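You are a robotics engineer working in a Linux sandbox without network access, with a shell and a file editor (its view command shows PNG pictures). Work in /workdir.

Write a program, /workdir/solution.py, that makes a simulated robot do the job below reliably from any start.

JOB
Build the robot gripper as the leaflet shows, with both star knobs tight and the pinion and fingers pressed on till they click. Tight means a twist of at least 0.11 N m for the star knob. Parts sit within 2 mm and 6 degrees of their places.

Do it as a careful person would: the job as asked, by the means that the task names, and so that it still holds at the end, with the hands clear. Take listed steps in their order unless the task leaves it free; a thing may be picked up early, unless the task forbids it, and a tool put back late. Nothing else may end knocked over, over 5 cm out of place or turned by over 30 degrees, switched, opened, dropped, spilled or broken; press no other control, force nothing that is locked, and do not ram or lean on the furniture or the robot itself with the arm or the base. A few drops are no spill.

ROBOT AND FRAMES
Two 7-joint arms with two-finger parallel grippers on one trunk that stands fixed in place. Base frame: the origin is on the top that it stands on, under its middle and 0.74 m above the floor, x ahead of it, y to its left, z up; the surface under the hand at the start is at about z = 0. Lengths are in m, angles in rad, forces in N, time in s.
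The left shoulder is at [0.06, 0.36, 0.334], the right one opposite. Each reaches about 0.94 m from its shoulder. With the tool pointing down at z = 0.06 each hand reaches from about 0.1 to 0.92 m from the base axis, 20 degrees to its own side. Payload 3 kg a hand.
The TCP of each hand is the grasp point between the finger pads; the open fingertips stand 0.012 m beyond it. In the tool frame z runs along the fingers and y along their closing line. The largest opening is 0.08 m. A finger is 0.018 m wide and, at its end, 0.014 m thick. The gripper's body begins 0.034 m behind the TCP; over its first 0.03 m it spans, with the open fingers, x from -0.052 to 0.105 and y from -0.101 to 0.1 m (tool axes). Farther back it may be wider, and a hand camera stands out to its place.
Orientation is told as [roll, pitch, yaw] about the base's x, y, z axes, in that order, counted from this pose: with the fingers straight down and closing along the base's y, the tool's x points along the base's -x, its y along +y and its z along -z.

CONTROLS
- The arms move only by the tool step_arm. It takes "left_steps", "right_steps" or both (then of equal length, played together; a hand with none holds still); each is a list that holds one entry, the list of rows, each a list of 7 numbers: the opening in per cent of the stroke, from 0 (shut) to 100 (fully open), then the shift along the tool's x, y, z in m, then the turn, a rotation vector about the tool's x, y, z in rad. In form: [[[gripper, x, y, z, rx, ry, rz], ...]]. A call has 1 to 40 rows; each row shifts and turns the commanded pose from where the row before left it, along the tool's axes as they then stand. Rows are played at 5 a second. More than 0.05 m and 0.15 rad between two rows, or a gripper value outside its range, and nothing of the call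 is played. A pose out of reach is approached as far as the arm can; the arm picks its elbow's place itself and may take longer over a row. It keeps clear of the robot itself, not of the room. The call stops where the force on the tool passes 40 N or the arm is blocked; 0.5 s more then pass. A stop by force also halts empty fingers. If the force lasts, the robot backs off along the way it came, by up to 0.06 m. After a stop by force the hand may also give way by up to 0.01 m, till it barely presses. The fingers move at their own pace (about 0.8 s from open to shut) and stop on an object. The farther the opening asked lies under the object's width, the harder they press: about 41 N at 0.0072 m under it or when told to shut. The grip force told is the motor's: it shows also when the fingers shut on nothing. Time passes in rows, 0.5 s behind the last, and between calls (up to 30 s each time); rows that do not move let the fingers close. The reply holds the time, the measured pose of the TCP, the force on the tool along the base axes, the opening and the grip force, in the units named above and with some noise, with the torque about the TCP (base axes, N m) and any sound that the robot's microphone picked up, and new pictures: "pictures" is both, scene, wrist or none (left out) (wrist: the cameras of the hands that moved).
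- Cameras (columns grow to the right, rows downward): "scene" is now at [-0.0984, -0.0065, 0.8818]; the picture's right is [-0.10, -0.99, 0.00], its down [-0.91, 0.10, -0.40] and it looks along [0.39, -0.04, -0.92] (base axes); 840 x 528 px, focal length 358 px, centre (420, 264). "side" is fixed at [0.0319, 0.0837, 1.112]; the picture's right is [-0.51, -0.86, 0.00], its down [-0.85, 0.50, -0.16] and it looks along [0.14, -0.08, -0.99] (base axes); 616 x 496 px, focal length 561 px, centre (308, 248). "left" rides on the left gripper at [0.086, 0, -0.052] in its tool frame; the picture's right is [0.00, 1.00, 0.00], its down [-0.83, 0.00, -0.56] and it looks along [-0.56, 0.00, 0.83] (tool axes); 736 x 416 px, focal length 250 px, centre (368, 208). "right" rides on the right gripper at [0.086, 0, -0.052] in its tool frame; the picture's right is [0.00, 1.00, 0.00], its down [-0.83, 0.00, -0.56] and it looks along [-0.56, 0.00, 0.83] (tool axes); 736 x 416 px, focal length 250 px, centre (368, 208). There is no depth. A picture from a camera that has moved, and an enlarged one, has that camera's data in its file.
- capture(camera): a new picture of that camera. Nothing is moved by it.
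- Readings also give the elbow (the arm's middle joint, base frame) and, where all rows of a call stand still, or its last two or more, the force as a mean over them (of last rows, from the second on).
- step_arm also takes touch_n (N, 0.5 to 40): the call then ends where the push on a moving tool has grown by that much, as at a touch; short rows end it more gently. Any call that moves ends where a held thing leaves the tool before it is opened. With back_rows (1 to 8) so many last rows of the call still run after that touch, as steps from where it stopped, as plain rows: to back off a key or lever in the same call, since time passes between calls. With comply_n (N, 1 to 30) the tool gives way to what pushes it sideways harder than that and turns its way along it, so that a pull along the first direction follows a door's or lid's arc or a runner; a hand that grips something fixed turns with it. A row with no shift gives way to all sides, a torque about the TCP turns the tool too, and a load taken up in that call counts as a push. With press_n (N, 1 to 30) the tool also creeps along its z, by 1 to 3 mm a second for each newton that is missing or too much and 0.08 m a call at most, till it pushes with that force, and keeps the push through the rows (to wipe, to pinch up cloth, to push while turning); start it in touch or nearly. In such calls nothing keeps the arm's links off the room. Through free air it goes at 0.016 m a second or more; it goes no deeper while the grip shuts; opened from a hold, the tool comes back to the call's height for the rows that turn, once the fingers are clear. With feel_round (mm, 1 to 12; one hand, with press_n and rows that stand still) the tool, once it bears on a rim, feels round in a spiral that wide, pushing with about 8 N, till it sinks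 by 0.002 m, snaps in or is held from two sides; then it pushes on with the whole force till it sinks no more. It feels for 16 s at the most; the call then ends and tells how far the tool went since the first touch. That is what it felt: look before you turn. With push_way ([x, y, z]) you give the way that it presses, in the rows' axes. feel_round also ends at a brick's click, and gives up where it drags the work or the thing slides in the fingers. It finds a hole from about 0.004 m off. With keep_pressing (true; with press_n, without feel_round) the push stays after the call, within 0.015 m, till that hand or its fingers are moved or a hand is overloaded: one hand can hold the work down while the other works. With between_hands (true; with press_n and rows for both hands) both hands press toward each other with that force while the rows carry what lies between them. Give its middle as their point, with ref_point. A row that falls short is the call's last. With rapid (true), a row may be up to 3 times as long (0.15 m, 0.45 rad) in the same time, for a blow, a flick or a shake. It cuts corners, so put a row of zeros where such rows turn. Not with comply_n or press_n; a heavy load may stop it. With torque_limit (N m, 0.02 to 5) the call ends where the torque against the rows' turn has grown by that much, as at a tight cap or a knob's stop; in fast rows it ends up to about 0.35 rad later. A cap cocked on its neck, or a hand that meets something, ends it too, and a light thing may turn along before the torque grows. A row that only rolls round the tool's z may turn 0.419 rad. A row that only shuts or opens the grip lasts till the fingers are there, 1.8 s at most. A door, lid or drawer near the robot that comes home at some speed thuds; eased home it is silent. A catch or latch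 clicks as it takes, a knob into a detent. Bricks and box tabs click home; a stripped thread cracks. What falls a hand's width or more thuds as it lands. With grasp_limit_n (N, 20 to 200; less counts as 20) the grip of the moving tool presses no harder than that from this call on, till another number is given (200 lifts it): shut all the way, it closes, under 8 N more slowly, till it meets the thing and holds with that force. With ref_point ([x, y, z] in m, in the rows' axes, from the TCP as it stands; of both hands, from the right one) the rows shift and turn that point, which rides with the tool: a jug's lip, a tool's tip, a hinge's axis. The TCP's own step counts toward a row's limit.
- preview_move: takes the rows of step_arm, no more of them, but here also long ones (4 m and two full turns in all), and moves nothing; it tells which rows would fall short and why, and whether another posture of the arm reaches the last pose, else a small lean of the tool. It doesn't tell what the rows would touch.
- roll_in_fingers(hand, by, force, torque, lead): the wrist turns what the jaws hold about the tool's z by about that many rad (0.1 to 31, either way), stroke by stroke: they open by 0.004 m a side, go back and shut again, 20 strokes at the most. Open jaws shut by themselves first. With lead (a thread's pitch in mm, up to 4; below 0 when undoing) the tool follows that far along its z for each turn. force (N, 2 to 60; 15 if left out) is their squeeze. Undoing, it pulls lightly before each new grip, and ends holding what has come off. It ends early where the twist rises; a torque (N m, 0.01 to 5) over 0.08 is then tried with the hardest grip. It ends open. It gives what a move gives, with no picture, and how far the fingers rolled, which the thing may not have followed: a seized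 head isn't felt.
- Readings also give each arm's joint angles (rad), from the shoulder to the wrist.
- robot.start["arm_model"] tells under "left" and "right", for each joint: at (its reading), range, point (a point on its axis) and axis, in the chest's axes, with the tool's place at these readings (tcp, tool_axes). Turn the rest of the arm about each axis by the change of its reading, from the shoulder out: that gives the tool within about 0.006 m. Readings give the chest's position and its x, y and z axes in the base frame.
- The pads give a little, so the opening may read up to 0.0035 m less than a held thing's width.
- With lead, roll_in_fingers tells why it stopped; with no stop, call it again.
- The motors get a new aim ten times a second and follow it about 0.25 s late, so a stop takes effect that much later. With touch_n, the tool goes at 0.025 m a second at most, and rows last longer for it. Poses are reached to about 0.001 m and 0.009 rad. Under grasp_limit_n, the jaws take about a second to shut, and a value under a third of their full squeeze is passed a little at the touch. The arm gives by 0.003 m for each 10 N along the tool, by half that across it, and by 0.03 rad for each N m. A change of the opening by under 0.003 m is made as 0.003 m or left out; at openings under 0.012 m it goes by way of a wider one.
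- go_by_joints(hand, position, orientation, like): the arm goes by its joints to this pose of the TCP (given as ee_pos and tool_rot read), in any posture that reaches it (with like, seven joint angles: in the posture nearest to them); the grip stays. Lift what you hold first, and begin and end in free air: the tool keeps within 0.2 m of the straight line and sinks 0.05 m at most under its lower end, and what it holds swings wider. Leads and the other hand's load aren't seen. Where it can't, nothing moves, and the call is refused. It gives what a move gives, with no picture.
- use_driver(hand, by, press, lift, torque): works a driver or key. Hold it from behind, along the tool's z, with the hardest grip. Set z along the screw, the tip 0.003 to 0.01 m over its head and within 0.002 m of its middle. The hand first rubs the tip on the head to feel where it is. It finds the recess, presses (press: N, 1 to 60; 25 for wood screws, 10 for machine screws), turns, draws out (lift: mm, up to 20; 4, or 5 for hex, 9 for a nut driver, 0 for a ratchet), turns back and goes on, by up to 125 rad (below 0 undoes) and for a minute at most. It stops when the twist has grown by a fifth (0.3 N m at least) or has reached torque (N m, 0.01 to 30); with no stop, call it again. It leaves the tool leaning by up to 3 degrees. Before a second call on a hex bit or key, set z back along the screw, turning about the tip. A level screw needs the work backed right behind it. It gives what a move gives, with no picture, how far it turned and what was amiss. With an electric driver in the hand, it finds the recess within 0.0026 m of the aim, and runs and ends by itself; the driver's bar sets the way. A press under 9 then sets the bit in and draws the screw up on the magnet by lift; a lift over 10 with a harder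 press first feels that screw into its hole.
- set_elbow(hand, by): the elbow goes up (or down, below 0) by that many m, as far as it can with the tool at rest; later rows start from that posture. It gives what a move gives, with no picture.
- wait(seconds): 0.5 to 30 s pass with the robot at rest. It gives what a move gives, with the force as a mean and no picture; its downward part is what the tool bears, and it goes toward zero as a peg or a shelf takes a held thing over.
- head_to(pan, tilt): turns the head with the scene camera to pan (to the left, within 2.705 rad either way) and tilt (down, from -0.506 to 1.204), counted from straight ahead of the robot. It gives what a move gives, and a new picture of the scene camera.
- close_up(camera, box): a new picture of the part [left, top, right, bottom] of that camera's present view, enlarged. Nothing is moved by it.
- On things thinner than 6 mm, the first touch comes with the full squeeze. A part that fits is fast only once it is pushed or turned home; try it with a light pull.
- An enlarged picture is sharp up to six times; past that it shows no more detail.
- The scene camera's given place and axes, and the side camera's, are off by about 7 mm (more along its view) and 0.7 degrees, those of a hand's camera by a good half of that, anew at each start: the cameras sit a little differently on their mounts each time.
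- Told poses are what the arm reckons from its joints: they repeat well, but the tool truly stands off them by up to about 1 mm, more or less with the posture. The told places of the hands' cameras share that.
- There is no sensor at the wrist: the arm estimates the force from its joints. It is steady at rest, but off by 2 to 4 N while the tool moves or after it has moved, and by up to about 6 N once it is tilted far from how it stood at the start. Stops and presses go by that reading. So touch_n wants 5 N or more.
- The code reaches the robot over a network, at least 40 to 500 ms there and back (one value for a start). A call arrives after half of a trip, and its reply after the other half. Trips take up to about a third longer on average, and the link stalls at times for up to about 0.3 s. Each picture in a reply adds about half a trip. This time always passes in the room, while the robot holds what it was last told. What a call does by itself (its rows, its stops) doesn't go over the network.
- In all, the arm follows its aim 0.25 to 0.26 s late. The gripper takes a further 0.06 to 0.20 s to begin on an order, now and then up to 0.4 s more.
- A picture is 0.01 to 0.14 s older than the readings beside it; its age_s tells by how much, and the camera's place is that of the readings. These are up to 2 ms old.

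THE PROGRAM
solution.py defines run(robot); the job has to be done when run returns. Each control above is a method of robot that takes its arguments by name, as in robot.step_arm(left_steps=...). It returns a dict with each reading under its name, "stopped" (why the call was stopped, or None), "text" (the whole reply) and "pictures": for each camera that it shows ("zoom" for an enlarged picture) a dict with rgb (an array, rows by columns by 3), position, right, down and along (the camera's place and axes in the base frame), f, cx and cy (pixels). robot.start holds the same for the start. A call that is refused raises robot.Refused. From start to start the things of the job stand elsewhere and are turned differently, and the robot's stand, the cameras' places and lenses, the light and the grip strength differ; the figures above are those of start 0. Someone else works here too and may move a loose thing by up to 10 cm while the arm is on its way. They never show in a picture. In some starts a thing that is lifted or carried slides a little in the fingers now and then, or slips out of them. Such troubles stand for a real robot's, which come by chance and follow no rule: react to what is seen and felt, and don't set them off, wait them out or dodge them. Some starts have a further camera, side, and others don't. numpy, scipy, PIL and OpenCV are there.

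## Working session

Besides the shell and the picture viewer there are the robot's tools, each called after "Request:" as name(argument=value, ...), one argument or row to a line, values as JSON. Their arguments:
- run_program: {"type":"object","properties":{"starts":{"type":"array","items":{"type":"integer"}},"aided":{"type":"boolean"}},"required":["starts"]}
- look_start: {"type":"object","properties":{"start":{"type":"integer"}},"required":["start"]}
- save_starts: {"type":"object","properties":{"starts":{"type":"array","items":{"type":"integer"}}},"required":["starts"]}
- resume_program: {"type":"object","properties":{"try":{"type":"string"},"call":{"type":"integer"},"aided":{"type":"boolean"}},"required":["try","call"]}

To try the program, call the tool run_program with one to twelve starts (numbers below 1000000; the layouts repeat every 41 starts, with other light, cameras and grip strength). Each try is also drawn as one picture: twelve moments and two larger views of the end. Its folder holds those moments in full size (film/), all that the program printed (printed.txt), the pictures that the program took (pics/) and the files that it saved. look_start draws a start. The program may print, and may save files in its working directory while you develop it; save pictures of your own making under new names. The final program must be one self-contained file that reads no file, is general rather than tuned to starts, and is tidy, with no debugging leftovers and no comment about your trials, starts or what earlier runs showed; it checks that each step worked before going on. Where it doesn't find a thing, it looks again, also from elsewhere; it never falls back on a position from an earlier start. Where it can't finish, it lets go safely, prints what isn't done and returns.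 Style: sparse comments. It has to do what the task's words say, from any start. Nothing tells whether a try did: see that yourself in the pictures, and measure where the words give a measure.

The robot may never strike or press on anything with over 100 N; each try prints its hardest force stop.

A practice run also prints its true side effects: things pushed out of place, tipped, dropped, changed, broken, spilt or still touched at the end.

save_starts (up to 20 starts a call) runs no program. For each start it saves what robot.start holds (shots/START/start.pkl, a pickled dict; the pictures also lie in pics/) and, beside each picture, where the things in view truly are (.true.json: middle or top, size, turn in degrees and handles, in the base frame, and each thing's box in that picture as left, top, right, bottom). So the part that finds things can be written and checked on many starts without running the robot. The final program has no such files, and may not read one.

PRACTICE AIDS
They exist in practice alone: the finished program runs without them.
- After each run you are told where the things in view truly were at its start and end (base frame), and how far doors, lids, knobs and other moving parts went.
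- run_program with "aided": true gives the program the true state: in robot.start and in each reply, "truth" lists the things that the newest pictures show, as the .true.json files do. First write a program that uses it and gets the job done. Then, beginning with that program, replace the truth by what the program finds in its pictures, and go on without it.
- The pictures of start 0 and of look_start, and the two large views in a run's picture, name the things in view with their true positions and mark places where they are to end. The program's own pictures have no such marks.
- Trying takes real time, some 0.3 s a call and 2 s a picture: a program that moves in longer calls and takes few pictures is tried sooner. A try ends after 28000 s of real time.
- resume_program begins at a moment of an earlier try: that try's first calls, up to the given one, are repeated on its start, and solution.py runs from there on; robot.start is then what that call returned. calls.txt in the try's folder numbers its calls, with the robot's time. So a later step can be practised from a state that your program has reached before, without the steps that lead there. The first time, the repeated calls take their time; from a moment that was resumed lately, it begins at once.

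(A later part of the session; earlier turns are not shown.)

```bash
cd /workdir; cat src/40_space.py src/50_arm.py src/60_rig.py
```

```text
# ---------------------------------------------------------------- keeping clear

SWAY = np.array([1, 1, 1, 1, 0.6, 0.6, 0.3])


def box(T, x0, x1, y0, y1, z0, z1):
    """A box in the frame T, as its own frame and half its size."""
    low, high = np.array([x0, y0, z0]) * MM, np.array([x1, y1, z1]) * MM
    return T @ pose((low + high) / 2), (high - low) / 2


def filling(boxes):
    """Balls that cover these boxes."""
    balls = []
    for T, half in boxes:
        r = max(half.min(), 5 * MM)
        axes = [np.linspace(-1, 1, math.ceil(1.5 * max(h - r, 0) / r) + 1) * max(h - r, 0) for h in half]
        balls += [(*put(T, p), 1.2 * r) for p in itertools.product(*axes)]
    return np.array(balls).reshape(-1, 4)


def clearance(boxes, P):
    """The distance from the points P to the nearest box."""
    return np.min([np.linalg.norm(np.maximum(np.abs(put(inv(T), P)) - half, 0), axis=-1) for T, half in boxes], 0)


def ball_gap(A, B):
    d = (A[..., :3] ** 2).sum(-1)[..., None] + (B[..., :3] ** 2).sum(-1)[..., None, :]
    d -= 2 * A[..., :3] @ np.swapaxes(B[..., :3], -1, -2)
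    return (np.sqrt(np.maximum(d, 0)) - A[..., 3:] - B[..., None, :, 3]).min((-1, -2))


def strain(hand, Q):
    """How awkward the postures Q are."""
    slack = np.minimum(Q - LOW, HIGH - Q)
    return (0.25 * Q[..., 2] ** 2 + 0.2 * Q[..., 4] ** 2 + 0.1 * Q[..., 0] ** 2 + 0.01 * Q[..., 6] ** 2
            + (np.maximum(0.35 - slack, 0) ** 2).sum(-1) * 8 + np.maximum(Q[..., 3] + 0.9, 0) ** 2 * 6)


def tightness(room):
    return 2 * max(1 - room / 0.015, 0) ** 2


class Space:
    """The room around one arm whose tool fills the given balls, and has to stay away from the barred poses."""

    def __init__(self, hand, tool, boxes, balls, barred):
        self.hand, self.tool, self.balls, self.barred = hand, tool, balls, barred
        frames = np.array([inv(T) for T, _ in boxes])
        self.axes, self.origin = frames[:, :3, :3].reshape(-1, 3), frames[:, :3, 3].ravel()
        self.half = np.concatenate([half for _, half in boxes])
        self.base = BASE_BALLS[hand]

    def gap(self, B):
        q = (np.abs(B[..., :3] @ self.axes.T + self.origin) - self.half).reshape(B.shape[:-1] + (-1, 3))
        gap = (np.sqrt((np.maximum(q, 0) ** 2).sum(-1).min(-1)) - B[..., 3]).min(-1)
        floor = (B[..., 2] - B[..., 3]).min(-1) + 0.5 * MM
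        return np.where(floor < 0, floor, np.minimum(gap, ball_gap(B, self.balls)))

    def tool_room(self, poses):
        B = carried(np.asarray(poses), self.tool)
        return np.minimum(self.gap(B), ball_gap(B, self.base))

    def arm_room(self, Q):
        links = arm_balls(self.hand, Q, self.tool)
        wrist = np.concatenate(links[4:], -2)
        own = np.min([ball_gap(wrist, self.base), ball_gap(wrist, np.concatenate(links[:2], -2)) - 25 * MM,
                      ball_gap(links[7], links[4][..., :5, :])], 0)
        return np.minimum(own, self.gap(np.concatenate(links[1:7], -2) + [0, 0, 0, 10 * MM]))

    def room(self, Q):
        return np.minimum(self.arm_room(Q), self.tool_room(chain(self.hand, Q)[7]))

    def stance(self, poses):
        """The cost and first posture of the best way to pass through these tool poses, or None."""
        families = [postures(self.hand, T, margin=0.05) for T in poses]
        gaps = [offset(T, B) for T in poses for B in self.barred]
        if not all(len(f) for f in families) or any(dist(d[:3]) < 0.015 and dist(d[3:]) < 0.25 for d in gaps):
            return None
        order = np.argsort(strain(self.hand, families[-1]))
        for some in (order[:12], order[12::3]):
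            steps = [families[-1][some]]
            cost = np.zeros(len(some))
            for family in families[-2::-1]:
                d = np.linalg.norm(steps[-1][:, None] - family, axis=2)
                cost += np.where(d.min(1) < 0.8, 0, np.inf)
                steps.append(family[d.argmin(1)])
            Q = np.array(steps)
            if len(some):
                room = self.arm_room(Q).min(0)
                cost += strain(self.hand, Q).max(0) + np.where(room > 0, np.maximum(1 - room / 0.03, 0) ** 2, np.inf)
                if cost.min() < np.inf:
                    return float(cost.min()), Q[-1, cost.argmin()]
        return None

    def lane(self, T, back):
        """The cost and first posture of a straight move that ends at T and begins that far back, or None."""
        path = [pose(back * k) @ T for k in np.linspace(1, 0, 6)]
        room = self.tool_room(path).min()
        stance = room > MM and self.stance([path[0], path[-1]])
        return (stance[0] + tightness(room), stance[1]) if stance else None

    def free_roll(self, q):
        """How far the hand can roll on about its own axis."""
        rolls = np.linspace(0.1, FULL_STROKE, 30)
        Q = q + rolls[:, None] * np.eye(7)[6]
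        blocked = (Q[:, 6] > 2.5) | (self.tool_room(chain(self.hand, Q)[7]) < 6 * MM)
        return rolls[blocked].min(initial=FULL_STROKE) - 0.1

    def hubs(self, ends):
        """Postures to pass by: spread over the table with the tool down, and around both ends."""
        rng = np.random.default_rng(0)
        folds = [(-0.75, -2.75), (-0.3, -2.5), (0.1, -2.3), (-0.45, -2.15), (0.15, -1.8), (-0.9, -2.4)]
        nodes = [(q1, q2, 0, q4, 0, q2 - q4, q7) for q1 in np.arange(-2, 2.1, 0.5) for q2, q4 in folds
                 for q7 in (ends[0][6], ends[1][6], (ends[0][6] + ends[1][6]) / 2)]
        for q in ends:
            T = chain(self.hand, q)[7]
            for shift in [(0, 0, 0.05), (0, 0, 0.12), (0, 0, 0.22), (0.1, 0, 0.05), (-0.1, 0, 0.1), (0.15, 0, 0.15)]:
                nodes += nearest(self.hand, pose(shift) @ T, q)
            nodes += list(q + rng.normal(0, 0.25, (25, 7)))
        Q = np.clip(nodes, LOW + 0.05, HIGH - 0.05)
        return Q[(self.room(Q) > 0.02) & (chain(self.hand, Q)[7][:, 2, 3] > 0.1)]

    def by_hubs(self, q0, q1, passable):
        nodes = np.vstack([q0, q1, self.hubs((q0, q1))])
        places = chain(self.hand, nodes)[7][:, :3, 3]
        cost = 0.3 + cdist(nodes * SWAY, nodes * SWAY) + 2 * cdist(places, places)
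        cost[0, 1] = cost[1, 0] = np.inf
        for _ in range(500):
            before, path = dijkstra(cost, indices=1, return_predecessors=True)[1], [0]
            if before[0] < 0:
                break
            while path[-1] != 1:
                path.append(before[path[-1]])
            blocked = next(((a, b) for a, b in zip(path, path[1:]) if not passable(nodes[a], nodes[b])), None)
            if not blocked:
                return list(nodes[path[1:]])
            cost[blocked] = cost[blocked[::-1]] = np.inf
        return None

    @staticmethod
    def by_trees(q0, q1, passable):
        """Grows a tree of ways from each end till the two meet, then cuts the corners."""
        rng, trees = np.random.default_rng(0), ([[q0]], [[q1]])

        def closest(tree, q):
            return tree[np.linalg.norm((np.array([way[-1] for way in tree]) - q) * SWAY, axis=1).argmin()]

        for _ in range(4000):
            k = int(len(trees[1]) < len(trees[0]))
            aim = np.clip(q0 + rng.uniform(-0.3, 1.3) * (q1 - q0) + rng.normal(0, 0.8, 7), LOW + 0.05, HIGH - 0.05)
            way = closest(trees[k], aim)
            q = way[-1] + (aim - way[-1]) * min(rng.uniform(0.15, 0.7) / dist(aim, way[-1]), 1)
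            if passable(way[-1], q):
                trees[k].append(way + [q])
                rest = closest(trees[1 - k], q)
                if passable(q, rest[-1]):
                    way, found = (way + [q] + rest[::-1])[::1 - 2 * k], []
                    while len(way) > 1:
                        way = way[next(i for i in range(len(way) - 1, 0, -1) if i == 1 or passable(way[0], way[i])):]
                        found.append(way[0])
                    return found
        return None

    def route(self, q0, q1):
        """Postures to go by from q0 to q1 with room to spare, or None."""
        room = np.minimum(self.room(np.array([q0, q1])) - MM, 0.015)
        lowest = min(*chain(self.hand, np.array([q0, q1]))[7][:, 2, 3], 0.1) - 0.02

        def passable(a, b):
            Q = np.linspace(a, b, 3 + int(np.abs(a - b) @ [30, 30, 25, 25, 15, 12, 8]))
            near = [np.linalg.norm(Q - q, axis=1) for q in (q0, q1)]
            need = np.minimum(0.015, np.minimum(room[0] + 0.03 * near[0], room[1] + 0.03 * near[1]))
            return (chain(self.hand, Q)[7][:, 2, 3].min() > lowest
                    and all((self.room(Q[k::4]) > need[k::4]).all() for k in (2, 0, 1, 3) if k < len(Q)))

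        return [q1] if passable(q0, q1) else self.by_hubs(q0, q1, passable) or self.by_trees(q0, q1, passable)


# ---------------------------------------------------------------- driving an arm

CAMERA = pose((0.0864, 0, -0.052), turn((0, -0.597, 0)) @ rz(PI / 2))
GIVE = 0.35 * MM


class Trouble(Exception):
    """A step did not go as it should."""


class Lost(Trouble):
    """A part is not where it should be; it was last near that place."""

    def __init__(self, message, kind, place):
        super().__init__(message)
        self.kind, self.place = kind, place


class Link:
    """The robot and its latest readings."""

    def __init__(self, robot):
        self.robot, self.now, self.clicks = robot, robot.start, 0

    def call(self, control, **arguments):
        try:
            reply = getattr(self.robot, control)(**arguments)
        except self.robot.Refused as refusal:
            note("REFUSED", control, str(refusal))  #DEV
            raise Trouble(f"{control} was refused ({refusal})") from None
        if "left_ee_pos" in reply:
            self.now = reply
        heard = [line for line in reply["text"].splitlines() if line.startswith("heard")]
        self.clicks += any("snap" in line or "click" in line for line in heard)
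        trace(control, arguments, reply)  #DEV
        return reply

    def zoom(self, camera, corner, size):
        return self.call("close_up", camera=camera, box=[*corner.tolist(), *(corner + size).tolist()])["pictures"]["zoom"]


class Arm:
    def __init__(self, link, hand):
        self.link, self.hand = link, hand
        self.opening, self.mount, self.calibrated = self.width, np.zeros(6), False
        self.load, self.hold, self.grip, self.gripped, self.aim = None, None, None, 0.0, self.T
        self.lens = View(link.now["pictures"].get(hand) or link.call("capture", camera=hand)["pictures"][hand])
        self.gaps, self.barred = [], []

    def read(self, name):
        return np.array(self.link.now[f"{self.hand}_{name}"], float)

    @property
    def T(self):
        return pose(self.read("ee_pos"), Rotation.from_euler("xyz", self.read("tool_rot")).as_matrix() @ DOWN)

    @property
    def q(self):
        return SIGN[self.hand] * self.read("joint angles") + ZERO[self.hand]

    @property
    def width(self):
        return float(self.read("grip_width"))

    def mind_load(self, reply):
        if self.load and self.opening == 0 and ("left the tool" in (reply["stopped"] or "") or self.width < self.gripped / 2):
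            kind, self.load = self.load.kind, None
            raise Lost(f"the {kind} slipped out of the {self.hand} hand", kind, self.T[:3, 3] * [1, 1, 0])
        return reply

    def play(self, poses, **options):
        """Plays one row for each of these poses, and keeps track of the commanded pose."""
        for k in range(0, len(poses), 40):
            path = [self.aim] + poses[k:k + 40]
            rows = [[min(self.opening / 0.08, 1) * 100, *offset(a, b).tolist()] for a, b in zip(path, path[1:])]
            reply = self.link.call("step_arm", **{f"{self.hand}_steps": [rows]}, **options)
            short = "out of reach" in reply["text"]
            self.aim = self.T if reply["stopped"] or short else path[-1]
            if short:
                self.barred.append(poses[-1])
            elif "press_n" in options and not reply["stopped"]:
                self.aim = nudge(self.aim, (0, 0, offset(self.aim, self.T)[2] + GIVE * options["press_n"], 0, 0, 0))
            note("   rows", len(rows), "miss", np.round(offset(path[-1], self.T) * 1000, 1), "F", self.read("contact_force"), "w", self.width)  #DEV
            if self.mind_load(reply)["stopped"]:
                break
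        return reply

    def line(self, A, B, pace):
        d = offset(A, B)
        n = max(1, math.ceil(max(dist(d[:3]) / pace, dist(d[3:]) / min(5 * pace, 0.14))))
        return [nudge(A, d * k / n) for k in range(1, n + 1)]

    def glide(self, T, pace=0.025, **options):
        """A straight move, at that pace in m a row."""
        return self.play(self.line(self.aim, T, pace), **options)

    def settle(self, T, pace=0.015, **options):
        """A straight move whose last row is large enough to get past the arm's dead band."""
        near = nudge(lifted(T, 1.5 * MM), (0, 0, 0, 0, 0, 0.012))
        return self.play(self.line(self.aim, near, pace) + [near, T], **options)

    def jaws(self, opening):
        self.opening = opening = min(opening, 0.08)
        for _ in range(4):
            if abs(self.width - opening) < 3 * MM:
                return
            self.play([self.aim] * 2)
        raise Trouble(f"the {self.hand} jaws don't open")

    def shut(self, width):
        """Shuts the jaws, and tells whether they hold something of that width."""
        self.opening, before = 0.0, 1.0
        for _ in range(3):
            self.play([self.aim] * 2)
            if self.width < width + 2.5 * MM or self.width > before - MM:
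                break
            before = self.width
        self.gripped = self.width
        return -3.6 * MM < self.width - width < 2.5 * MM

    def roll(self, angle, pace=0.4, **options):
        """Turns the hand about its own axis, clockwise as seen from behind."""
        angles = np.linspace(0, angle, 2 + int(abs(angle) / pace))[1:]
        if self.play([self.aim @ at(yaw=a) for a in angles], **options)["stopped"]:
            raise Trouble(f"the {self.hand} hand was stopped as it turned")

    def ease(self):
        """Takes the push off after a press."""
        self.glide(nudge(self.aim, (0, 0, offset(self.aim, self.T)[2], 0, 0, 0)))

    def rise(self, height):
        self.aim, goal = self.T, lifted(self.T, height)
        if "out of reach" in self.glide(goal)["text"]:
            for q in nearest(self.hand, goal, self.q):
                self.swing(q)

    def swing(self, q):
        T = chain(self.hand, q)[7]
        try:
            reply = self.link.call("go_by_joints", hand=self.hand, position=T[:3, 3].tolist(),
                                   orientation=Rotation.from_matrix(T[:3, :3] @ DOWN).as_euler("xyz").tolist(),
                                   like=((q - ZERO[self.hand]) * SIGN[self.hand]).tolist())
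        except Trouble:
            note("   by rows", np.round(self.q, 2), np.round(q, 2))  #DEV
            path = [self.aim, *chain(self.hand, np.linspace(self.q, q, 11)[1:])[7]]
            return self.play([S for A, B in zip(path, path[1:]) for S in self.line(A, B, 0.025)])
        self.aim = self.T if reply["stopped"] else T
        note("   swing", self.hand, np.round(q, 2), "miss", np.round(np.abs(self.q - q).max(), 3), np.round(dist(self.T[:3, 3], T[:3, 3]) * 1000, 1), reply["stopped"] or "")  #DEV
        return self.mind_load(reply)

    def screens(self, T):
        """The jaws and what they hold, with the tool at T."""
        jaws = [(JAW, T @ pose(R=rz(a)) @ pose((0, self.width / 2, 0))) for a in (0, PI)]
        return jaws + ([(self.load.shape, T @ self.hold)] if self.load else [])

    def view(self, picture):
        """The told places of camera and tool disagree by a constant, which is taken out here."""
        self.gaps.append(picture["position"] - (self.T @ CAMERA)[:3, 3])
        view = View(dict(picture, position=picture["position"] - np.median(self.gaps, 0)), self.mount)
        view.tool = view.told @ inv(CAMERA)
        view.screens = self.screens(view.tool)
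        return view

    def wide(self):
        return self.view(self.link.call("capture", camera=self.hand)["pictures"][self.hand])

    def look(self, points, margin=0.004):
        """An enlarged picture of these points."""
        lens = self.lens
        lens.told = self.T @ CAMERA
        lens.remount(self.mount)
        uv = np.clip(lens.project(points), 0, lens.size)
        extent = uv.max(0) - uv.min(0) + 2 * margin * lens.scale(np.mean(points, 0))
        size = np.round(lens.size * np.clip((extent / lens.size).max(), 1 / 6, 1)).astype(int)
        corner = np.clip((uv.max(0) + uv.min(0) - size) / 2, 0, lens.size - size).astype(int)
        return self.view(self.link.zoom(self.hand, corner, size))


# ---------------------------------------------------------------- the table and the two arms

PARKED = {hand: np.array([0.7 * s, -0.45, 0, -2.35, 0, 1.4, -0.8 * s]) for hand, s in zip(HANDS, (1, -1))}
MAST = ([box(at(yaw=k * PI / 4), -49, 49, -20, 20, 0, 60) for k in range(4)]
        + [box(at(), -34, 34, -34, 34, 60, 84), box(at(), -110, 75, -25, 25, 84, 107),
           box(pose((0, 0, 0.104), turn((0, -0.11, 0))), -40, 16, -22, 22, 0, 900), box(at(), -200, -20, -70, 70, 780, 1000)])
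FENCES = [box(at(), 735, 1200, -1500, 1500, 0, 1200), box(at(), -600, 800, 790, 1200, 0, 1200)]


class Thing:
    """A part of the kit. Its source is the wide picture that showed it, till it has been seen from close by."""

    def __init__(self, kind, T, merit=1.0, source=None):
        self.kind, self.shape, self.T, self.merit, self.source = kind, SHAPES[kind], T, merit, source
        self.members = [(kind, np.eye(4))]

    def boxes(self, T=None):
        T = self.T if T is None else T
        return [box(T @ seat, *b) for kind, seat in self.members for b in BULK[kind]]

    def points(self, T=None):
        corners = list(itertools.product(*zip(self.shape.low, self.shape.high)))
        return put(self.T if T is None else T, corners)

    @property
    def middle(self):
        return put(self.T, self.shape.middle)

    @property
    def upright(self):
        return self.T[2, 2] > 0.98

    @property
    def spin(self):
        """How far to look for its heading."""
        return 0 if self.kind == "spacer" and self.upright else 0.06

    def set_member(self, n, kind, seat):
        self.members[n:n + 1] = [(kind, seat)]
        self.shape = merged([(SHAPES[k], S) for k, S in self.members])

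    def drop_member(self):
        self.members.pop()
        self.set_member(0, *self.members[0])


class Clutter:
    kind = "clutter"

    def __init__(self, T, size, source=None):
        self.T, self.size, self.source = T, np.array(size), source

    def boxes(self):
        return [(lifted(self.T, self.size[2] / 2), self.size / 2)]


class Rig:
    def __init__(self, robot):
        self.link = Link(robot)
        self.arms = [Arm(self.link, hand) for hand in HANDS]
        self.things, self.bulky, self.clutter = [], [], []

    def other(self, arm):
        return self.arms[arm is self.arms[0]]

    def everything(self, skip=()):
        return [t for t in self.things + self.bulky + self.clutter if t not in skip]

    def space(self, arm, opening, skip=(), beside=None, load=np.zeros((0, 4))):
        """The room for an arm with that opening and load, beside the other arm's balls (parked, if not given)."""
        other = self.other(arm).hand
        beside = arm_balls(other, PARKED[other], hand_balls(0.08)) if beside is None else beside
        balls = np.vstack([np.vstack(beside) + [0, 0, 0, 25 * MM], BASE_BALLS[other]])
        boxes = MAST + FENCES + [b for t in self.everything(skip) for b in t.boxes()]
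        return Space(arm.hand, np.vstack([hand_balls(min(opening, 0.08)), load]), boxes, balls, arm.barred)

    def travel(self, arm, q):
        other = self.other(arm)
        load = filling(arm.load.boxes(arm.hold) if arm.load else [])
        route = self.space(arm, arm.width, (), arm_balls(other.hand, other.q, hand_balls(other.width)), load).route(arm.q, q)
        if route is None:
            arm.barred.append(chain(arm.hand, q)[7])
            raise Trouble(f"the {arm.hand} arm finds no free way")
        for via in route:
            pieces = math.ceil((np.abs(via - arm.q) / [1.0, 1.0, 1.2, 1.2, 1.6, 1.6, 6]).max())
            for step in np.linspace(arm.q, via, pieces + 1)[1:]:
                if arm.swing(step)["stopped"]:
                    raise Trouble(f"the {arm.hand} arm was stopped on its way")
                if apart(arm.hand, arm.q, step) > 0.08:
                    raise Trouble(f"the {arm.hand} arm took another posture")

    def park(self, arm):
        if dist(arm.q, PARKED[arm.hand]) > 0.2:
            self.travel(arm, PARKED[arm.hand])

    def engage(self, arm, q):
        self.park(self.other(arm))
        self.travel(arm, q)

    def effort(self, arm, q):
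        """The cost of bringing an arm to that posture."""
        other = self.other(arm)
        return 0.12 * dist(arm.q, q) + 0.3 * (dist(other.q, PARKED[other.hand]) > 0.2)

    def viewpoints(self, arm, P, height, yaws=np.arange(12) * PI / 6):
        """(cost, posture, heading) for upright poses of the hand from which its camera sees P."""
        space, found = self.space(arm, arm.width), []
        for yaw in yaws:
            T = pose(P + UP * height, rz(yaw) @ DOWN) @ pose((0.35 * height - 0.07, 0, 0))
            stance = space.tool_room(T) > 0.02 and space.stance([T])
            if stance:
                found.append((*stance, yaw))
        return found
```

```bash
cd /workdir; cat src/20_fit.py src/25_find.py src/30_kin.py src/35_balls.py
```

```text
# ---------------------------------------------------------------- fitting models to pictures

class View:
    """A picture, its camera's true pose (x right, y down, z along) and the shapes that screen things in it."""

    def __init__(self, picture, mount=np.zeros(6), tool=None, screens=()):
        self.rgb, self.tool, self.screens, self.maps = picture["rgb"], tool, list(screens), {}
        self.told = pose(picture["position"], Rotation.from_matrix(
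            np.c_[picture["right"], picture["down"], picture["along"]]).as_matrix())
        self.f, self.c = picture["f"], np.array([picture["cx"], picture["cy"]]) - 0.5
        self.size = np.array(self.rgb.shape[1::-1])
        self.lab = cv2.cvtColor(cv2.GaussianBlur(self.rgb.astype(np.float32) / 255, (0, 0), 0.9), cv2.COLOR_RGB2LAB)
        self.remount(mount)
        self.slack = 0.03

    def remount(self, mount):
        self.T = nudge(self.told, mount)
        self.eye = self.T[:3, 3]

    def project(self, P):
        Q = (np.asarray(P) - self.eye) @ self.T[:3, :3]
        return self.c + self.f * Q[..., :2] / np.maximum(Q[..., 2:], 1e-3)

    def ground(self, uv, z=0.0):
        """Where the rays through these pixels meet the height z."""
        q = (np.asarray(uv, float) - self.c) / self.f
        D = q[..., :1] * self.T[:3, 0] + q[..., 1:] * self.T[:3, 1] + self.T[:3, 2]
        return self.eye + D * (z - self.eye[2]) / np.minimum(D[..., 2:], -1e-3)

    def scale(self, P):
        """Pixels per metre at P."""
        return self.f / np.maximum((np.asarray(P) - self.eye) @ self.T[:3, 2], 1e-3)

    def shows(self, uv, margin=0.0):
        return ((uv > margin) & (uv < self.size - 1 - margin)).all(-1)

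    def edges(self, shape, T, margin=4):
        """The model's visible samples: index, pixel, direction across the edge and weight."""
        idx = shape.outline(T, self.eye, self.screens)
        P = put(T, shape.P[idx])
        uv = self.project(P)
        along = self.project(P + 1e-4 * shape.tangent[idx] @ T[:3, :3].T) - uv
        weight = shape.length[idx] * np.minimum(1, np.linalg.norm(along, axis=1) / (1e-4 * self.scale(P)))
        keep = self.shows(uv, margin)
        return idx[keep], uv[keep], (unit(along)[:, ::-1] * [1, -1])[keep], weight[keep]


class Match:
    """The picture edges found within reach of a model's edges."""

    def __init__(self, view, shape, T, reach):
        idx, uv, normal, weight = view.edges(shape, T)
        self.view, self.total, self.px = view, weight.sum(), float(view.scale(put(T, shape.middle)))
        window = max(reach * self.px, 1.5)
        s = np.arange(-math.ceil(window) - 2, math.ceil(window) + 2.1, 0.5)
        strength = np.zeros((len(idx), len(s) - 2))
        if len(idx):
            line = uv[:, None] + s[:, None] * normal[:, None]
            side = (normal[:, ::-1] * [1, -1])[:, None]
            colour = sum(cv2.remap(view.lab, (line + k * side).astype(np.float32), None, cv2.INTER_CUBIC,
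                                   borderMode=cv2.BORDER_REPLICATE) for k in (-1.5, 0, 1.5)) / 3
            strength = np.linalg.norm(colour[:, 2:] - colour[:, :-2], axis=2)
        a, b, c, s = strength[:, :-2], strength[:, 1:-1], strength[:, 2:], s[2:-2]
        merit = np.where((b >= a) & (b > c) & (np.abs(s) <= window + 0.5), b / (b + 2) * np.exp(-(s / window) ** 2), 0)
        rows, k = np.arange(len(idx)), merit.argmax(1)
        a, b, c = a[rows, k], b[rows, k], c[rows, k]
        shift = s[k] + 0.25 * (a - c) / np.minimum(a - 2 * b + c, -1e-6)
        ok = (merit[rows, k] > 0) & (b > 0.45)
        self.idx, self.P, self.normal = idx[ok], shape.P[idx[ok]], normal[ok]
        self.level = ((uv * normal).sum(1) + shift)[ok]
        self.weight = (weight * b ** 2 / (b ** 2 + 1))[ok]

    def errors(self, T):
        return ((self.view.project(put(T, self.P)) * self.normal).sum(1) - self.level) / self.px

    def support(self, T, tolerance=0.15 * MM):
        return float(self.weight @ np.exp(-(self.errors(T) / max(tolerance, 0.8 / self.px)) ** 2))


def solve(errors, weight, x, sigma, tolerance, rounds=3):
    """Robust least squares, with x held near 0 by a prior of that sigma."""
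    free = np.flatnonzero(sigma)
    for _ in range(rounds):
        e = errors(x)
        J = np.stack([(errors(x + 1e-6 * (np.arange(len(x)) == i)) - e) / 1e-6 for i in free], 1)
        w = weight / (1 + (e / tolerance) ** 2) ** 2 / (0.25 * MM) ** 2
        prior = 1 / np.asarray(sigma)[free] ** 2
        x = x.copy()
        x[free] -= np.linalg.solve(J.T * w @ J + np.diag(prior), J.T @ (w * e) + prior * x[free])
    return x


def refine(views, shape, T0, sigma, start=None, reaches=(0.9, 0.5, 0.3, 0.2)):
    """The pose near T0 that best fits the edges, and the share of the model's edges that it explains."""
    x = np.zeros(6) if start is None else offset(T0, start) * (np.asarray(sigma) > 0)
    for reach in np.array(reaches) * MM:
        found = [Match(v, shape, nudge(T0, x), reach) for v in views]
        weight = np.concatenate([m.weight for m in found])
        if len(weight) < 10:
            return T0, 0.0
        tolerance = max(reach * 0.6, 0.7 / min(m.px for m in found))
        x = solve(lambda y: np.concatenate([m.errors(nudge(T0, y)) for m in found]), weight, x, sigma, tolerance)
    T = nudge(T0, x)
    return T, sum(m.support(T) for m in found) / sum(m.total for m in found)


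def edge_maps(view, grain, P):
    """Edge strength in 8 directions, on a copy of the picture with pixels of about that grain."""
    k = min(1.0, 1.2 ** -round(math.log(grain * float(view.scale(P)), 1.2)))
    if k not in view.maps:
        lab = cv2.resize(view.lab, None, fx=k, fy=k, interpolation=cv2.INTER_AREA)
        gx, gy = cv2.Sobel(lab, -1, 1, 0) / 8, cv2.Sobel(lab, -1, 0, 1) / 8
        xx, xy, yy = (np.einsum("ijk,ijk->ij", a, b) for a, b in ((gx, gx), (gx, gy), (gy, gy)))
        raw = np.sqrt(np.abs([xx * math.cos(a) ** 2 + xy * math.sin(2 * a) + yy * math.sin(a) ** 2
                              for a in np.arange(8) * PI / 8]))
        net = np.maximum(raw - 0.7 * np.roll(raw, 4, 0), 0)
        view.maps[k] = np.pad(net / (net + 2.5), ((0, 0), (1, 1), (1, 1)))
    return view.maps[k], k


def sweep(view, shape, T0, ranges, grain, keep):
    """Tries a grid of nudges of T0 and gives the best few distinct poses."""
    idx, uv, normal, weight = view.edges(shape, T0, margin=-20)
    if len(idx) < 10:
        return []
    pick = np.searchsorted(np.cumsum(weight), (np.arange(260) + 0.5) / 260 * weight.sum())
    P, uv, normal = shape.P[idx[pick]], uv[pick], normal[pick]
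    maps, k = edge_maps(view, grain, put(T0, shape.middle))
    J = np.stack([view.project(put(nudge(T0, d), P)) - uv for d in np.eye(6) * 1e-4]) * 1e4 * k
    steps = 1.5 / np.maximum(np.sqrt((J ** 2).sum(2).mean(1)), 1e-6)
    axes = [np.linspace(-r, r, 2 * math.ceil(r / s) + 1) for r, s in zip(ranges, steps)]
    grid = np.stack(np.meshgrid(*axes, indexing="ij"), -1).reshape(-1, 6).astype(np.float32)
    way = np.round(np.arctan2(normal[:, 1], normal[:, 0]) * 8 / PI).astype(int) % 8
    base, J = ((uv + 0.5) * k + 1).astype(np.float32), J.astype(np.float32)
    score = np.concatenate([
        maps[way, np.clip((base[:, 1] + g @ J[..., 1]).astype(np.int32), 0, maps.shape[1] - 1),
             np.clip((base[:, 0] + g @ J[..., 0]).astype(np.int32), 0, maps.shape[2] - 1)].mean(1)
        for g in np.array_split(grid, len(grid) // 2000 + 1)])
    best = []
    while len(best) < keep and score.max() > (0.8 * best[0][0] if best else 0):
        i = score.argmax()
        best.append((score[i], nudge(T0, grid[i].astype(float))))
        score[(np.abs(grid - grid[i]) <= 1.6 * steps).all(1)] = 0
    return [T for _, T in best]


def locate(view, shape, T0, ranges, sigma, grain=0.5 * MM, keep=3):
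    fits = [refine([view], shape, T0, sigma, T) for T in sweep(view, shape, T0, ranges, grain, keep)]
    return max(fits, key=lambda f: f[1], default=(T0, 0.0))


def hand_eye(views, shape, T0):
    """A camera's error of mounting, and the pose of a thing on the table that it saw from several sides."""
    def errors(x):
        return np.concatenate([m.errors(m.view.T @ inv(nudge(m.view.told, x[6:])) @ nudge(T0, x[:6])) for m in found])

    x, sigma = np.zeros(12), [0.05, 0.05, 0, 0, 0, 0.3] + [0.005] * 3 + [0.01] * 3
    for reach, lean, enough in ((0.018, 0.01, 2), (0.003, 0.003, 3), (0.002, 0.003, 3)):
        found = []
        for view in views:
            view.remount(x[6:])
            T = nudge(T0, x[:6])
            for r in (reach, 0.002):
                T, quality = locate(view, shape, T, (r, r, 0.7 * r, 0, 0, 3.5 * r), (0.02, 0.02, 0.01, lean, lean, 0.1),
                                    max(r / 15, 0.5 * MM))
            note("  calibration view", round(quality, 2), np.round(offset(nudge(T0, x[:6]), T) * 1000, 1))  #DEV
            if quality > 0.45:
                found.append(Match(view, shape, T, 0.2 * MM))
        if len(found) < enough:
            return None
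        for tolerance in (0.05, 0.003, 0.001):
            x = solve(errors, np.concatenate([m.weight for m in found]) / 20, x, sigma, tolerance)
        note("  mount", np.round(x[6:] * 1000, 2), "residual", np.round(np.median(np.abs(errors(x))) * 1000, 3))  #DEV
    return (x[6:], nudge(T0, x[:6])) if np.median(np.abs(errors(x))) < 0.5 * MM else None


# ---------------------------------------------------------------- finding things by colour and outline

PAINT = {"body": "grey pale", "servo": "grey", "pinion": "yellow", "rack": "blue", "spacer": "grey", "cover": "green",
         "knob": "grey", "finger": "orange", "tip": "red"}


def tints(view):
    L = np.log(cv2.GaussianBlur(view.rgb.astype(np.float32), (0, 0), 1.0) + 6)
    return np.dstack([L[..., 0] - L[..., 1], L[..., 2] - L[..., 1], L.mean(2)])


def table_tone(view):
    """The tint of the table between the arms."""
    P = np.array(list(itertools.product(np.linspace(0.15, 0.35, 30), np.linspace(-0.2, 0.2, 30), [0])))
    return np.median(sample(tints(view), view.project(P)), 0)


def sample(image, uv):
    h, w = image.shape[:2]
    return image[np.clip(uv[..., 1] + 0.5, 0, h - 1).astype(int), np.clip(uv[..., 0] + 0.5, 0, w - 1).astype(int)]


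def colours(view, tone):
    """Masks of the colours in a picture, judged against the table."""
    F = tints(view)
    some = F[::4, ::4].reshape(-1, 3)
    for radius in (0.08, 0.05, 0.04):
        near = some[np.linalg.norm(some[:, :2] - tone[:2], axis=1) < radius]
        tone = np.median(near, 0) if len(near) > 500 else tone
    u, v, light = np.moveaxis(F - tone, 2, 0)
    wood = (np.hypot(u - 0.01, v + 0.01) < 0.075) & (light > -1.0)
    card = ~wood & (v < -0.04) & (v > -0.4) & (u > 0.04) & (u < 0.26)
    grey = (v > 0.09) & (u > -0.35) & (u < 0.6 * v - 0.06) | (light < -1.2) & (np.abs(u) < 0.3)
    return {"wood": wood, "card": card, "brown": wood | card, "dark": light < -0.7, "dim": light < -0.1,
            "odd": (np.hypot(u, v) > 0.15) | (light < -1.0), "grey": grey, "pale": grey & (light > -0.5),
            "yellow": (v < -0.55) & (u < 0.25) & (u > -0.2), "orange": (v < -0.4) & (u > 0.25),
            "red": (u > 0.65) & (v > -0.25), "green": (u < -0.5) & (v < 0.15), "blue": (u < -0.32) & (v > 0.45)}


def disc(radius):
    return cv2.getStructuringElement(cv2.MORPH_ELLIPSE, (2 * round(radius) + 1,) * 2)


def silhouette(view, shape, T, size, corner=0, k=1.0):
    mask = np.zeros(size, np.uint8)
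    for lump in shape.lumps:
        uv = np.clip((view.project(put(T, lump)) - corner + 0.5) * k - 0.5, -4000, 4000)
        cv2.fillConvexPoly(mask, cv2.convexHull(np.round(uv * 16).astype(np.int32)), 1, cv2.LINE_8, 4)
    return mask


def islands(view, mask, wood, least, most, shore):
    """The patches of the mask that lie on the table and whose area is in that range, with their places."""
    px = float(view.scale(view.ground(view.size / 2)))
    mask = cv2.morphologyEx(mask.astype(np.uint8), cv2.MORPH_CLOSE, disc(min(1.5 * MM * px, 10)))
    _, labels, stats, middles = cv2.connectedComponentsWithStats(mask)
    for n, (area, middle) in enumerate(zip(stats[1:, 4], middles[1:]), 1):
        P = view.ground(middle, 0.01)
        px = float(view.scale(P))
        if least < area / px ** 2 < most and -0.08 < P[0] < 0.72 and dist(P, view.eye) < 1.3:
            patch = (labels == n).astype(np.uint8)
            inner, outer = (cv2.dilate(patch, np.ones((2 * round(r * px) + 1,) * 2)) for r in (0.004, 0.009))
            if wood[outer > inner].sum() > shore * (outer > inner).sum():
                yield patch, P


def guesses(view, patch, P, shape, ways, spins):
    """(overlap, index of the resting way, pose) for the poses whose outline best covers the patch."""
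    px = float(view.scale(P))
    k = min(1.0, 24 / (shape.radius * px))
    pad = round(2.6 * shape.radius * px)
    x, y, w, h = cv2.boundingRect(patch)
    field = cv2.resize(np.pad(patch[y:y + h, x:x + w], pad).astype(np.float32), None, fx=k, fy=k,
                       interpolation=cv2.INTER_AREA)
    found = []
    for n, rest in enumerate(ways):
        period = 2 * PI / (spins if abs(rest[2, 2]) > 0.999 else 1)
        for yaw in np.arange(0, period - 0.01, PI / 12):
            T = pose(R=rz(yaw)) @ rest
            middle = put(T, shape.middle)
            T[:3, 3] += view.ground(view.project(P), middle[2]) - middle
            corner = view.project(P) - pad / 2
            stamp = silhouette(view, shape, T, (round(pad * k),) * 2, corner, k).astype(np.float32)
            _, common, _, place = cv2.minMaxLoc(cv2.GaussianBlur(cv2.matchTemplate(field, stamp, cv2.TM_CCORR), (3, 3), 0))
            shift = np.array(place) / k + [x - pad, y - pad] - corner
            T[:3, 3] += view.ground(view.project(P) + shift, middle[2]) - put(T, shape.middle)
            found.append((common / (field.sum() + stamp.sum() - common), n, T))
    return sorted(found, key=lambda g: -g[0])


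def slide(view, shape, T, reach, spin, sink=0.0003, keep=3):
    """Fits a thing that lies on the table."""
    frame = pose(put(T, shape.middle))
    L = inv(frame) @ T
    found, quality = locate(view, merged([(shape, L)]), frame, (reach, reach, 0, 0, 0, spin),
                            (0.01, 0.01, sink, 0, 0, 2 * spin), max(0.5 * MM, reach / 12), keep)
    return found @ L, quality


def triangulate(steep, low, shape, T, spin):
    """Betters a pose found in a steep view by a second view from low down."""
    frame = pose(put(T, shape.middle))
    L = inv(frame) @ T
    shape = merged([(shape, L)])
    near, quality = locate(low, shape, frame, (0.002, 0.002, 0, 0, 0, 0), (0.003, 0.003, 0, 0, 0, spin))
    if quality < 0.15:
        return T, quality
    found = [Match(steep, shape, frame, 0.2 * MM), Match(low, shape, near, 0.2 * MM)]
    x = solve(lambda y: np.concatenate([m.errors(nudge(frame, y)) for m in found]),
              np.concatenate([m.weight / m.weight.sum() * 20 for m in found]), np.zeros(6),
              (0.01, 0.01, 0.001, 0, 0, spin), 0.002)
    note("  low", round(quality, 2), mm(offset(frame, near)), "joint", mm(x))  #DEV
    return nudge(frame, x) @ L, quality


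def spot(view, masks, kind, shape=None):
    """(merit, pose) for each part of that kind in the picture, the best first."""
    paints = [masks[paint] for paint in PAINT[kind].split()] if shape is None else [~masks["wood"]]
    shape = shape or SHAPES[kind]
    sizes = np.sort(shape.high - shape.low)
    # Bare metal mirrors the table, so a spacer's patch shows only a bit of it.
    shiny = kind == "spacer"
    limits = (sizes[0] * sizes[1] * (0.08 if shiny else 0.4), sizes[1] * sizes[2] * (1.5 if shiny else 4.5),
              0.65 if shiny else 0.35)
    found = []
    for patch, P in (island for mask in paints for island in islands(view, mask, masks["wood"], *limits)):
        dark, dim = (masks[shade][patch > 0].mean() for shade in ("dark", "dim"))
        if {"servo": dark < 0.45, "knob": dim < 0.6, "spacer": dark > 0.45}.get(kind):
            continue
        options = guesses(view, patch, P, shape, RESTS[kind], 48 if shiny else SPINS.get(kind, 1))
        tried, fits = [], []
        for overlap, n, T in options:
            angles = [dist(offset(T, S)[3:]) for m, S in tried if m == n]
            if shiny:
                skip = any(not 0.3 < a < PI - 0.3 for a in angles)
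            else:
                skip = overlap < max(0.45, options[0][0] - 0.15) or len(angles) == 3 or min(angles, default=1) < 0.3
            if not skip:
                tried.append((n, T))
                spin = 0.3 * n if shiny else min(0.2, 1.2 * PI / SPINS.get(kind, 1))
                T, quality = slide(view, shape, T, 0.007 if shiny else 0.002 + shape.radius / 20, spin, keep=2)
                in_view = view.shows(view.project(put(T, shape.P))).mean()
                fits.append((quality * in_view ** 2 * (1 if shiny else min(1, overlap / 0.8)) * (1 if n else 1.1), T))
                note("      guess", kind, np.round(P[:2], 3), n, round(float(overlap), 2), round(quality, 2)) if VERBOSE else None  #DEV
        found += sorted(fits, key=lambda f: -f[0])[:1]
    found.sort(key=lambda f: -f[0])
    middles = [put(T, shape.middle) for _, T in found]
    return [f for k, f in enumerate(found) if all(dist(middles[k], P) > 0.008 for P in middles[:k])]


def pairs(a, b, across, n):
    """Points on both sides of the line from a to b."""
    return np.stack([np.linspace(a, b, n) + s * np.array(across) for s in (-1, 1)], 1)


def leaflet_marks(d):
    lines = [pairs((0, -200, 0), (0, 200, 0), (-d, 0, 0), 40)]
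    lines += [pairs((4, s * 210, 11), (30, s * 210, 82), (0, s * d, 0), 5) for s in (1, -1)]
    face = pairs((8, -200, 22), (8, 200, 22), (0, 0, 0), 20)
    return [(np.vstack(lines), "grey", "wood", 1.0), (face, "wood", "wood", -1.0)]


def carton_marks(d):
    ring = np.stack([lathe(27, 0, [(54.5 + s * d, 140)], 24)[0] for s in (-1, 1)], 1)
    foot = [pairs((-95, s * 105, 0), (95, s * 105, 0), (0, s * d, 0), 10) for s in (1, -1)]
    foot += [pairs((-105, -95, 0), (-105, 95, 0), (-d, 0, 0), 10)]
    return [(ring, "orange", "brown", 1.0), (np.vstack(foot), "card", "wood", 0.5)]


def probe(view, masks, marks, middle, reach, step):
    """The score and (x, y, heading) of the best place within reach for a thing whose colour changes at the marks."""
    xs, ys, yaws = (c + np.linspace(-r, r, 2 * math.ceil(r / s) + 1) for c, r, s in zip(middle, reach, step))
    places = np.array(list(itertools.product(xs, ys, [0])))
    scores = np.zeros((len(yaws), len(places)))
    for score, yaw in zip(scores, yaws):
        for points, inner, outer, weight in marks:
            uv = view.project(places[:, None, None] + points * MM @ rz(yaw).T)
            hit = sample(masks[inner], uv[:, :, 0]) & sample(masks[outer], uv[:, :, 1]) & view.shows(uv).all(2)
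            score += weight * hit.mean(1)
    k, n = np.nonzero(scores > scores.max() - 0.012)
    return scores.max(), np.median(np.c_[places[n, :2], yaws[k]], 0)


class Bulky:
    """A leaflet on its stand, or the stack of cartons."""

    def __init__(self, kind, place):
        self.kind, self.T, self.source = kind, pose((*place[:2], 0), rz(place[2])), None
        self.marks = leaflet_marks if kind == "leaflet" else carton_marks

    def boxes(self):
        if self.kind == "carton":
            return [box(self.T, -112, 112, -112, 112, 0, 140)]
        return [box(self.T @ pose(R=turn((0, 0.35, 0))), 0, 60, -210, 210, 0, 282), box(self.T, 97, 193, -210, 210, 0, 265)]

    def refit(self, view, masks):
        score, place = probe(view, masks, self.marks(3), (*self.T[:2, 3], heading(self.T)), (0.02, 0.02, 0.06),
                             (0.002, 0.004, 0.01))
        note("  refit", self.kind, round(score, 2), mm(place - (*self.T[:2, 3], heading(self.T))))  #DEV
        if score > 0.15:
            self.T, self.source = pose((*place[:2], 0), rz(place[2])), view


def bulky_things(view, masks):
    """(score, thing) for the leaflets and cartons in a wide picture."""
    found = []
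    for kind, marks, step in (("leaflet", leaflet_marks, (0.01, 0.02, 0.05)), ("carton", carton_marks, (0.015, 0.015, 0.1))):
        for y in np.arange(-1.0, 1.1, 0.25):
            score, place = probe(view, masks, marks(9), (0.47, y, 0), (0.16, 0.13, 0.2), step)
            if score > 0.35:
                found.append((score, Bulky(kind, place)))
    return found

# ---------------------------------------------------------------- the arms

DH = [(0, 0.334, 0), (0, 0, -PI / 2), (0, 0.316, PI / 2), (0.0825, 0, PI / 2),
      (-0.0825, 0.384, -PI / 2), (0, 0, PI / 2), (0.088, 0, PI / 2)]
FLANGE = {"left": at(z=207.2, yaw=-3 * PI / 4), "right": at(z=207.2, yaw=3 * PI / 4)}
FOOT = {"left": np.array([0.06, 0.36, 0.0]), "right": np.array([0.06, -0.36, 0.0])}
SIGN = {"left": np.array([-1, 1, -1, -1, -1, -1, -1]), "right": np.array([1, 1, 1, -1, 1, -1, 1])}
ZERO = {"left": np.array([0, 0, 0, 0, 0, PI, -PI / 4]), "right": np.array([0, 0, 0, 0, 0, PI, PI / 4])}
LOW = np.array([-2.862, -1.728, -2.862, -3.037, -2.862, 0.018, -2.862])
HIGH = np.array([2.862, 1.728, 2.862, -0.105, 2.862, 3.717, 2.862])
FULL_STROKE = 3.2


def joint_frame(k, q):
    a, d, alpha = DH[k]
    c, s, ca, sa = np.cos(q), np.sin(q), math.cos(alpha), math.sin(alpha)
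    T = np.zeros(np.shape(q) + (4, 4))
    T[..., 0, 0], T[..., 0, 1], T[..., 0, 3] = c, -s, a
    T[..., 1, 0], T[..., 1, 1], T[..., 1, 2], T[..., 1, 3] = s * ca, c * ca, -sa, -sa * d
    T[..., 2, 0], T[..., 2, 1], T[..., 2, 2], T[..., 2, 3] = s * sa, c * sa, ca, ca * d
    T[..., 3, 3] = 1
    return T


def chain(hand, Q):
    """The frames of links 1 to 7 and of the tool, for postures Q."""
    frames = [pose(FOOT[hand])]
    for k in range(7):
        frames.append(frames[-1] @ joint_frame(k, np.asarray(Q)[..., k]))
    return frames[1:] + [frames[-1] @ FLANGE[hand]]


def postures(hand, T, q7=np.linspace(-2.8, 2.8, 113), margin=0.03):
    """All postures that reach the tool pose T, one family member for each angle of the last joint."""
    T6 = T @ inv(FLANGE[hand]) @ np.linalg.inv(joint_frame(6, q7))
    w = T6[:, :3, 3] - FOOT[hand] - [0, 0, DH[0][1]]
    upper, fore = math.hypot(0.316, 0.0825), math.hypot(0.384, 0.0825)
    with np.errstate(invalid="ignore"):
        q4 = np.arccos((upper ** 2 + fore ** 2 - (w ** 2).sum(1)) / (2 * upper * fore))
        q4 -= PI + math.atan2(0.0825, 0.316) + math.atan2(0.0825, 0.384)
        # The shoulder as seen from links 5 and 6.
        sx = 0.0825 - 0.0825 * np.cos(q4) - 0.316 * np.sin(q4)
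        sz = -0.384 - 0.316 * np.cos(q4) + 0.0825 * np.sin(q4)
        v = -np.einsum("nji,nj->ni", T6[:, :3, :3], w)
        q5 = np.arcsin(v[:, 2] / sx)
    found = []
    for a5 in (q5, wrap(PI - q5)):
        q6 = (np.arctan2(sz, sx * np.cos(a5)) - np.arctan2(v[:, 1], v[:, 0]) + 1) % (2 * PI) - 1
        R3 = (T6[:, :3, :3] @ np.swapaxes(joint_frame(3, q4) @ joint_frame(4, a5) @ joint_frame(5, q6), 1, 2)[:, :3, :3])
        for s in (1, -1):
            q1 = np.arctan2(s * R3[:, 1, 2], s * R3[:, 0, 2])
            q3 = np.arctan2(s * R3[:, 2, 1], -s * R3[:, 2, 0])
            found.append(np.c_[q1, s * np.arccos(np.clip(R3[:, 2, 2], -1, 1)), q3, q4, a5, q6, q7])
    Q = np.vstack(found)
    return Q[((Q > LOW + margin) & (Q < HIGH - margin)).all(1)]


def apart(hand, a, b):
    """How far the joints stand apart in two postures, at the most."""
    return np.linalg.norm((np.array(chain(hand, a)) - chain(hand, b))[:, :3, 3], axis=1).max()


def nearest(hand, T, q):
    """The posture for T that is most like q, in a list that is empty if there is none."""
    family = postures(hand, T)
    return list(family[np.argsort(np.linalg.norm(family - q, axis=1))[:1]])



def beads(n, a, b, r):
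    return [(*p, r) for p in np.linspace(a, b, n)]


LINKS = [np.array(b) * MM for b in (
    beads(3, (0, 0, -170), (0, 0, -60), 58) + beads(2, (0, 0, 0), (0, -70, 0), 61),
    beads(2, (0, 0, 0), (0, 0, 70), 61) + beads(3, (0, -60, 0), (0, -170, 0), 59),
    beads(2, (0, 0, -100), (30, 20, -50), 60) + beads(2, (82, 0, 0), (82, 55, 0), 58),
    beads(2, (0, 0, 0), (0, 0, 55), 58) + beads(2, (-55, 50, 20), (-82, 100, 0), 60),
    beads(2, (0, 0, -225), (0, 35, -185), 57) + beads(4, (0, 72, -145), (0, 92, -50), 38)
    + beads(2, (0, 25, 0), (0, 75, 0), 56),
    beads(2, (0, 0, 5), (44, 8, 8), 53) + beads(2, (88, -12, 0), (88, 36, 0), 48),
    [(0, 0, 75, 48), (42, 42, 82, 32), (-42, -42, 82, 32)])]
LINK_BALLS = {"right": LINKS,
              "left": [b * ([1, 1, -1, 1] if k % 2 else [1, -1, 1, 1]) for k, b in enumerate(LINKS)]}
PALM_BALLS = np.array(beads(11, (0, -84, -52), (0, 84, -52), 19) + beads(8, (0, -80, -76), (0, 80, -76), 24)
                      + beads(6, (0, -74, -98), (0, 74, -98), 29)
                      + beads(2, (-41, 0, -55), (-41, 0, -74), 19) + [(92, 0, -70, 23), (62, 0, -92, 22), (38, 0, -104, 22)]) * MM
JAW_BALLS = np.array([(x, y, 8, 4) for x in (-5.3, 0, 5.3) for y in (3.8, 10.2)]
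                     + [(-2.5, 7.5, 0, 7.5), (2.5, 7.5, 0, 7.5), (0, 15, -11, 9.5), (0, 19, -25, 11)]) * MM
# The room that the robot keeps free around each arm's foot.
BASE_BALLS = {hand: np.array([(62, y, z, 99) for z in (20, 65, 107)] + [(-10, y, 40, 110)]) * MM
              for hand, y in zip(HANDS, (354.5, -354.5))}


def carried(T, balls):
    """Balls (x, y, z, r) that ride with the frames T, in the base frame."""
    P = balls[:, :3] @ np.swapaxes(T[..., :3, :3], -1, -2) + T[..., None, :3, 3]
    return np.concatenate([P, np.broadcast_to(balls[:, 3:], P.shape[:-1] + (1,))], -1)


def hand_balls(opening):
    jaw = JAW_BALLS + [0, opening / 2, 0, 0]
    return np.vstack([PALM_BALLS, jaw, jaw * [1, -1, 1, 1]])


def arm_balls(hand, Q, tool):
    return [carried(F, b) for F, b in zip(chain(hand, Q), LINK_BALLS[hand] + [tool])]
```

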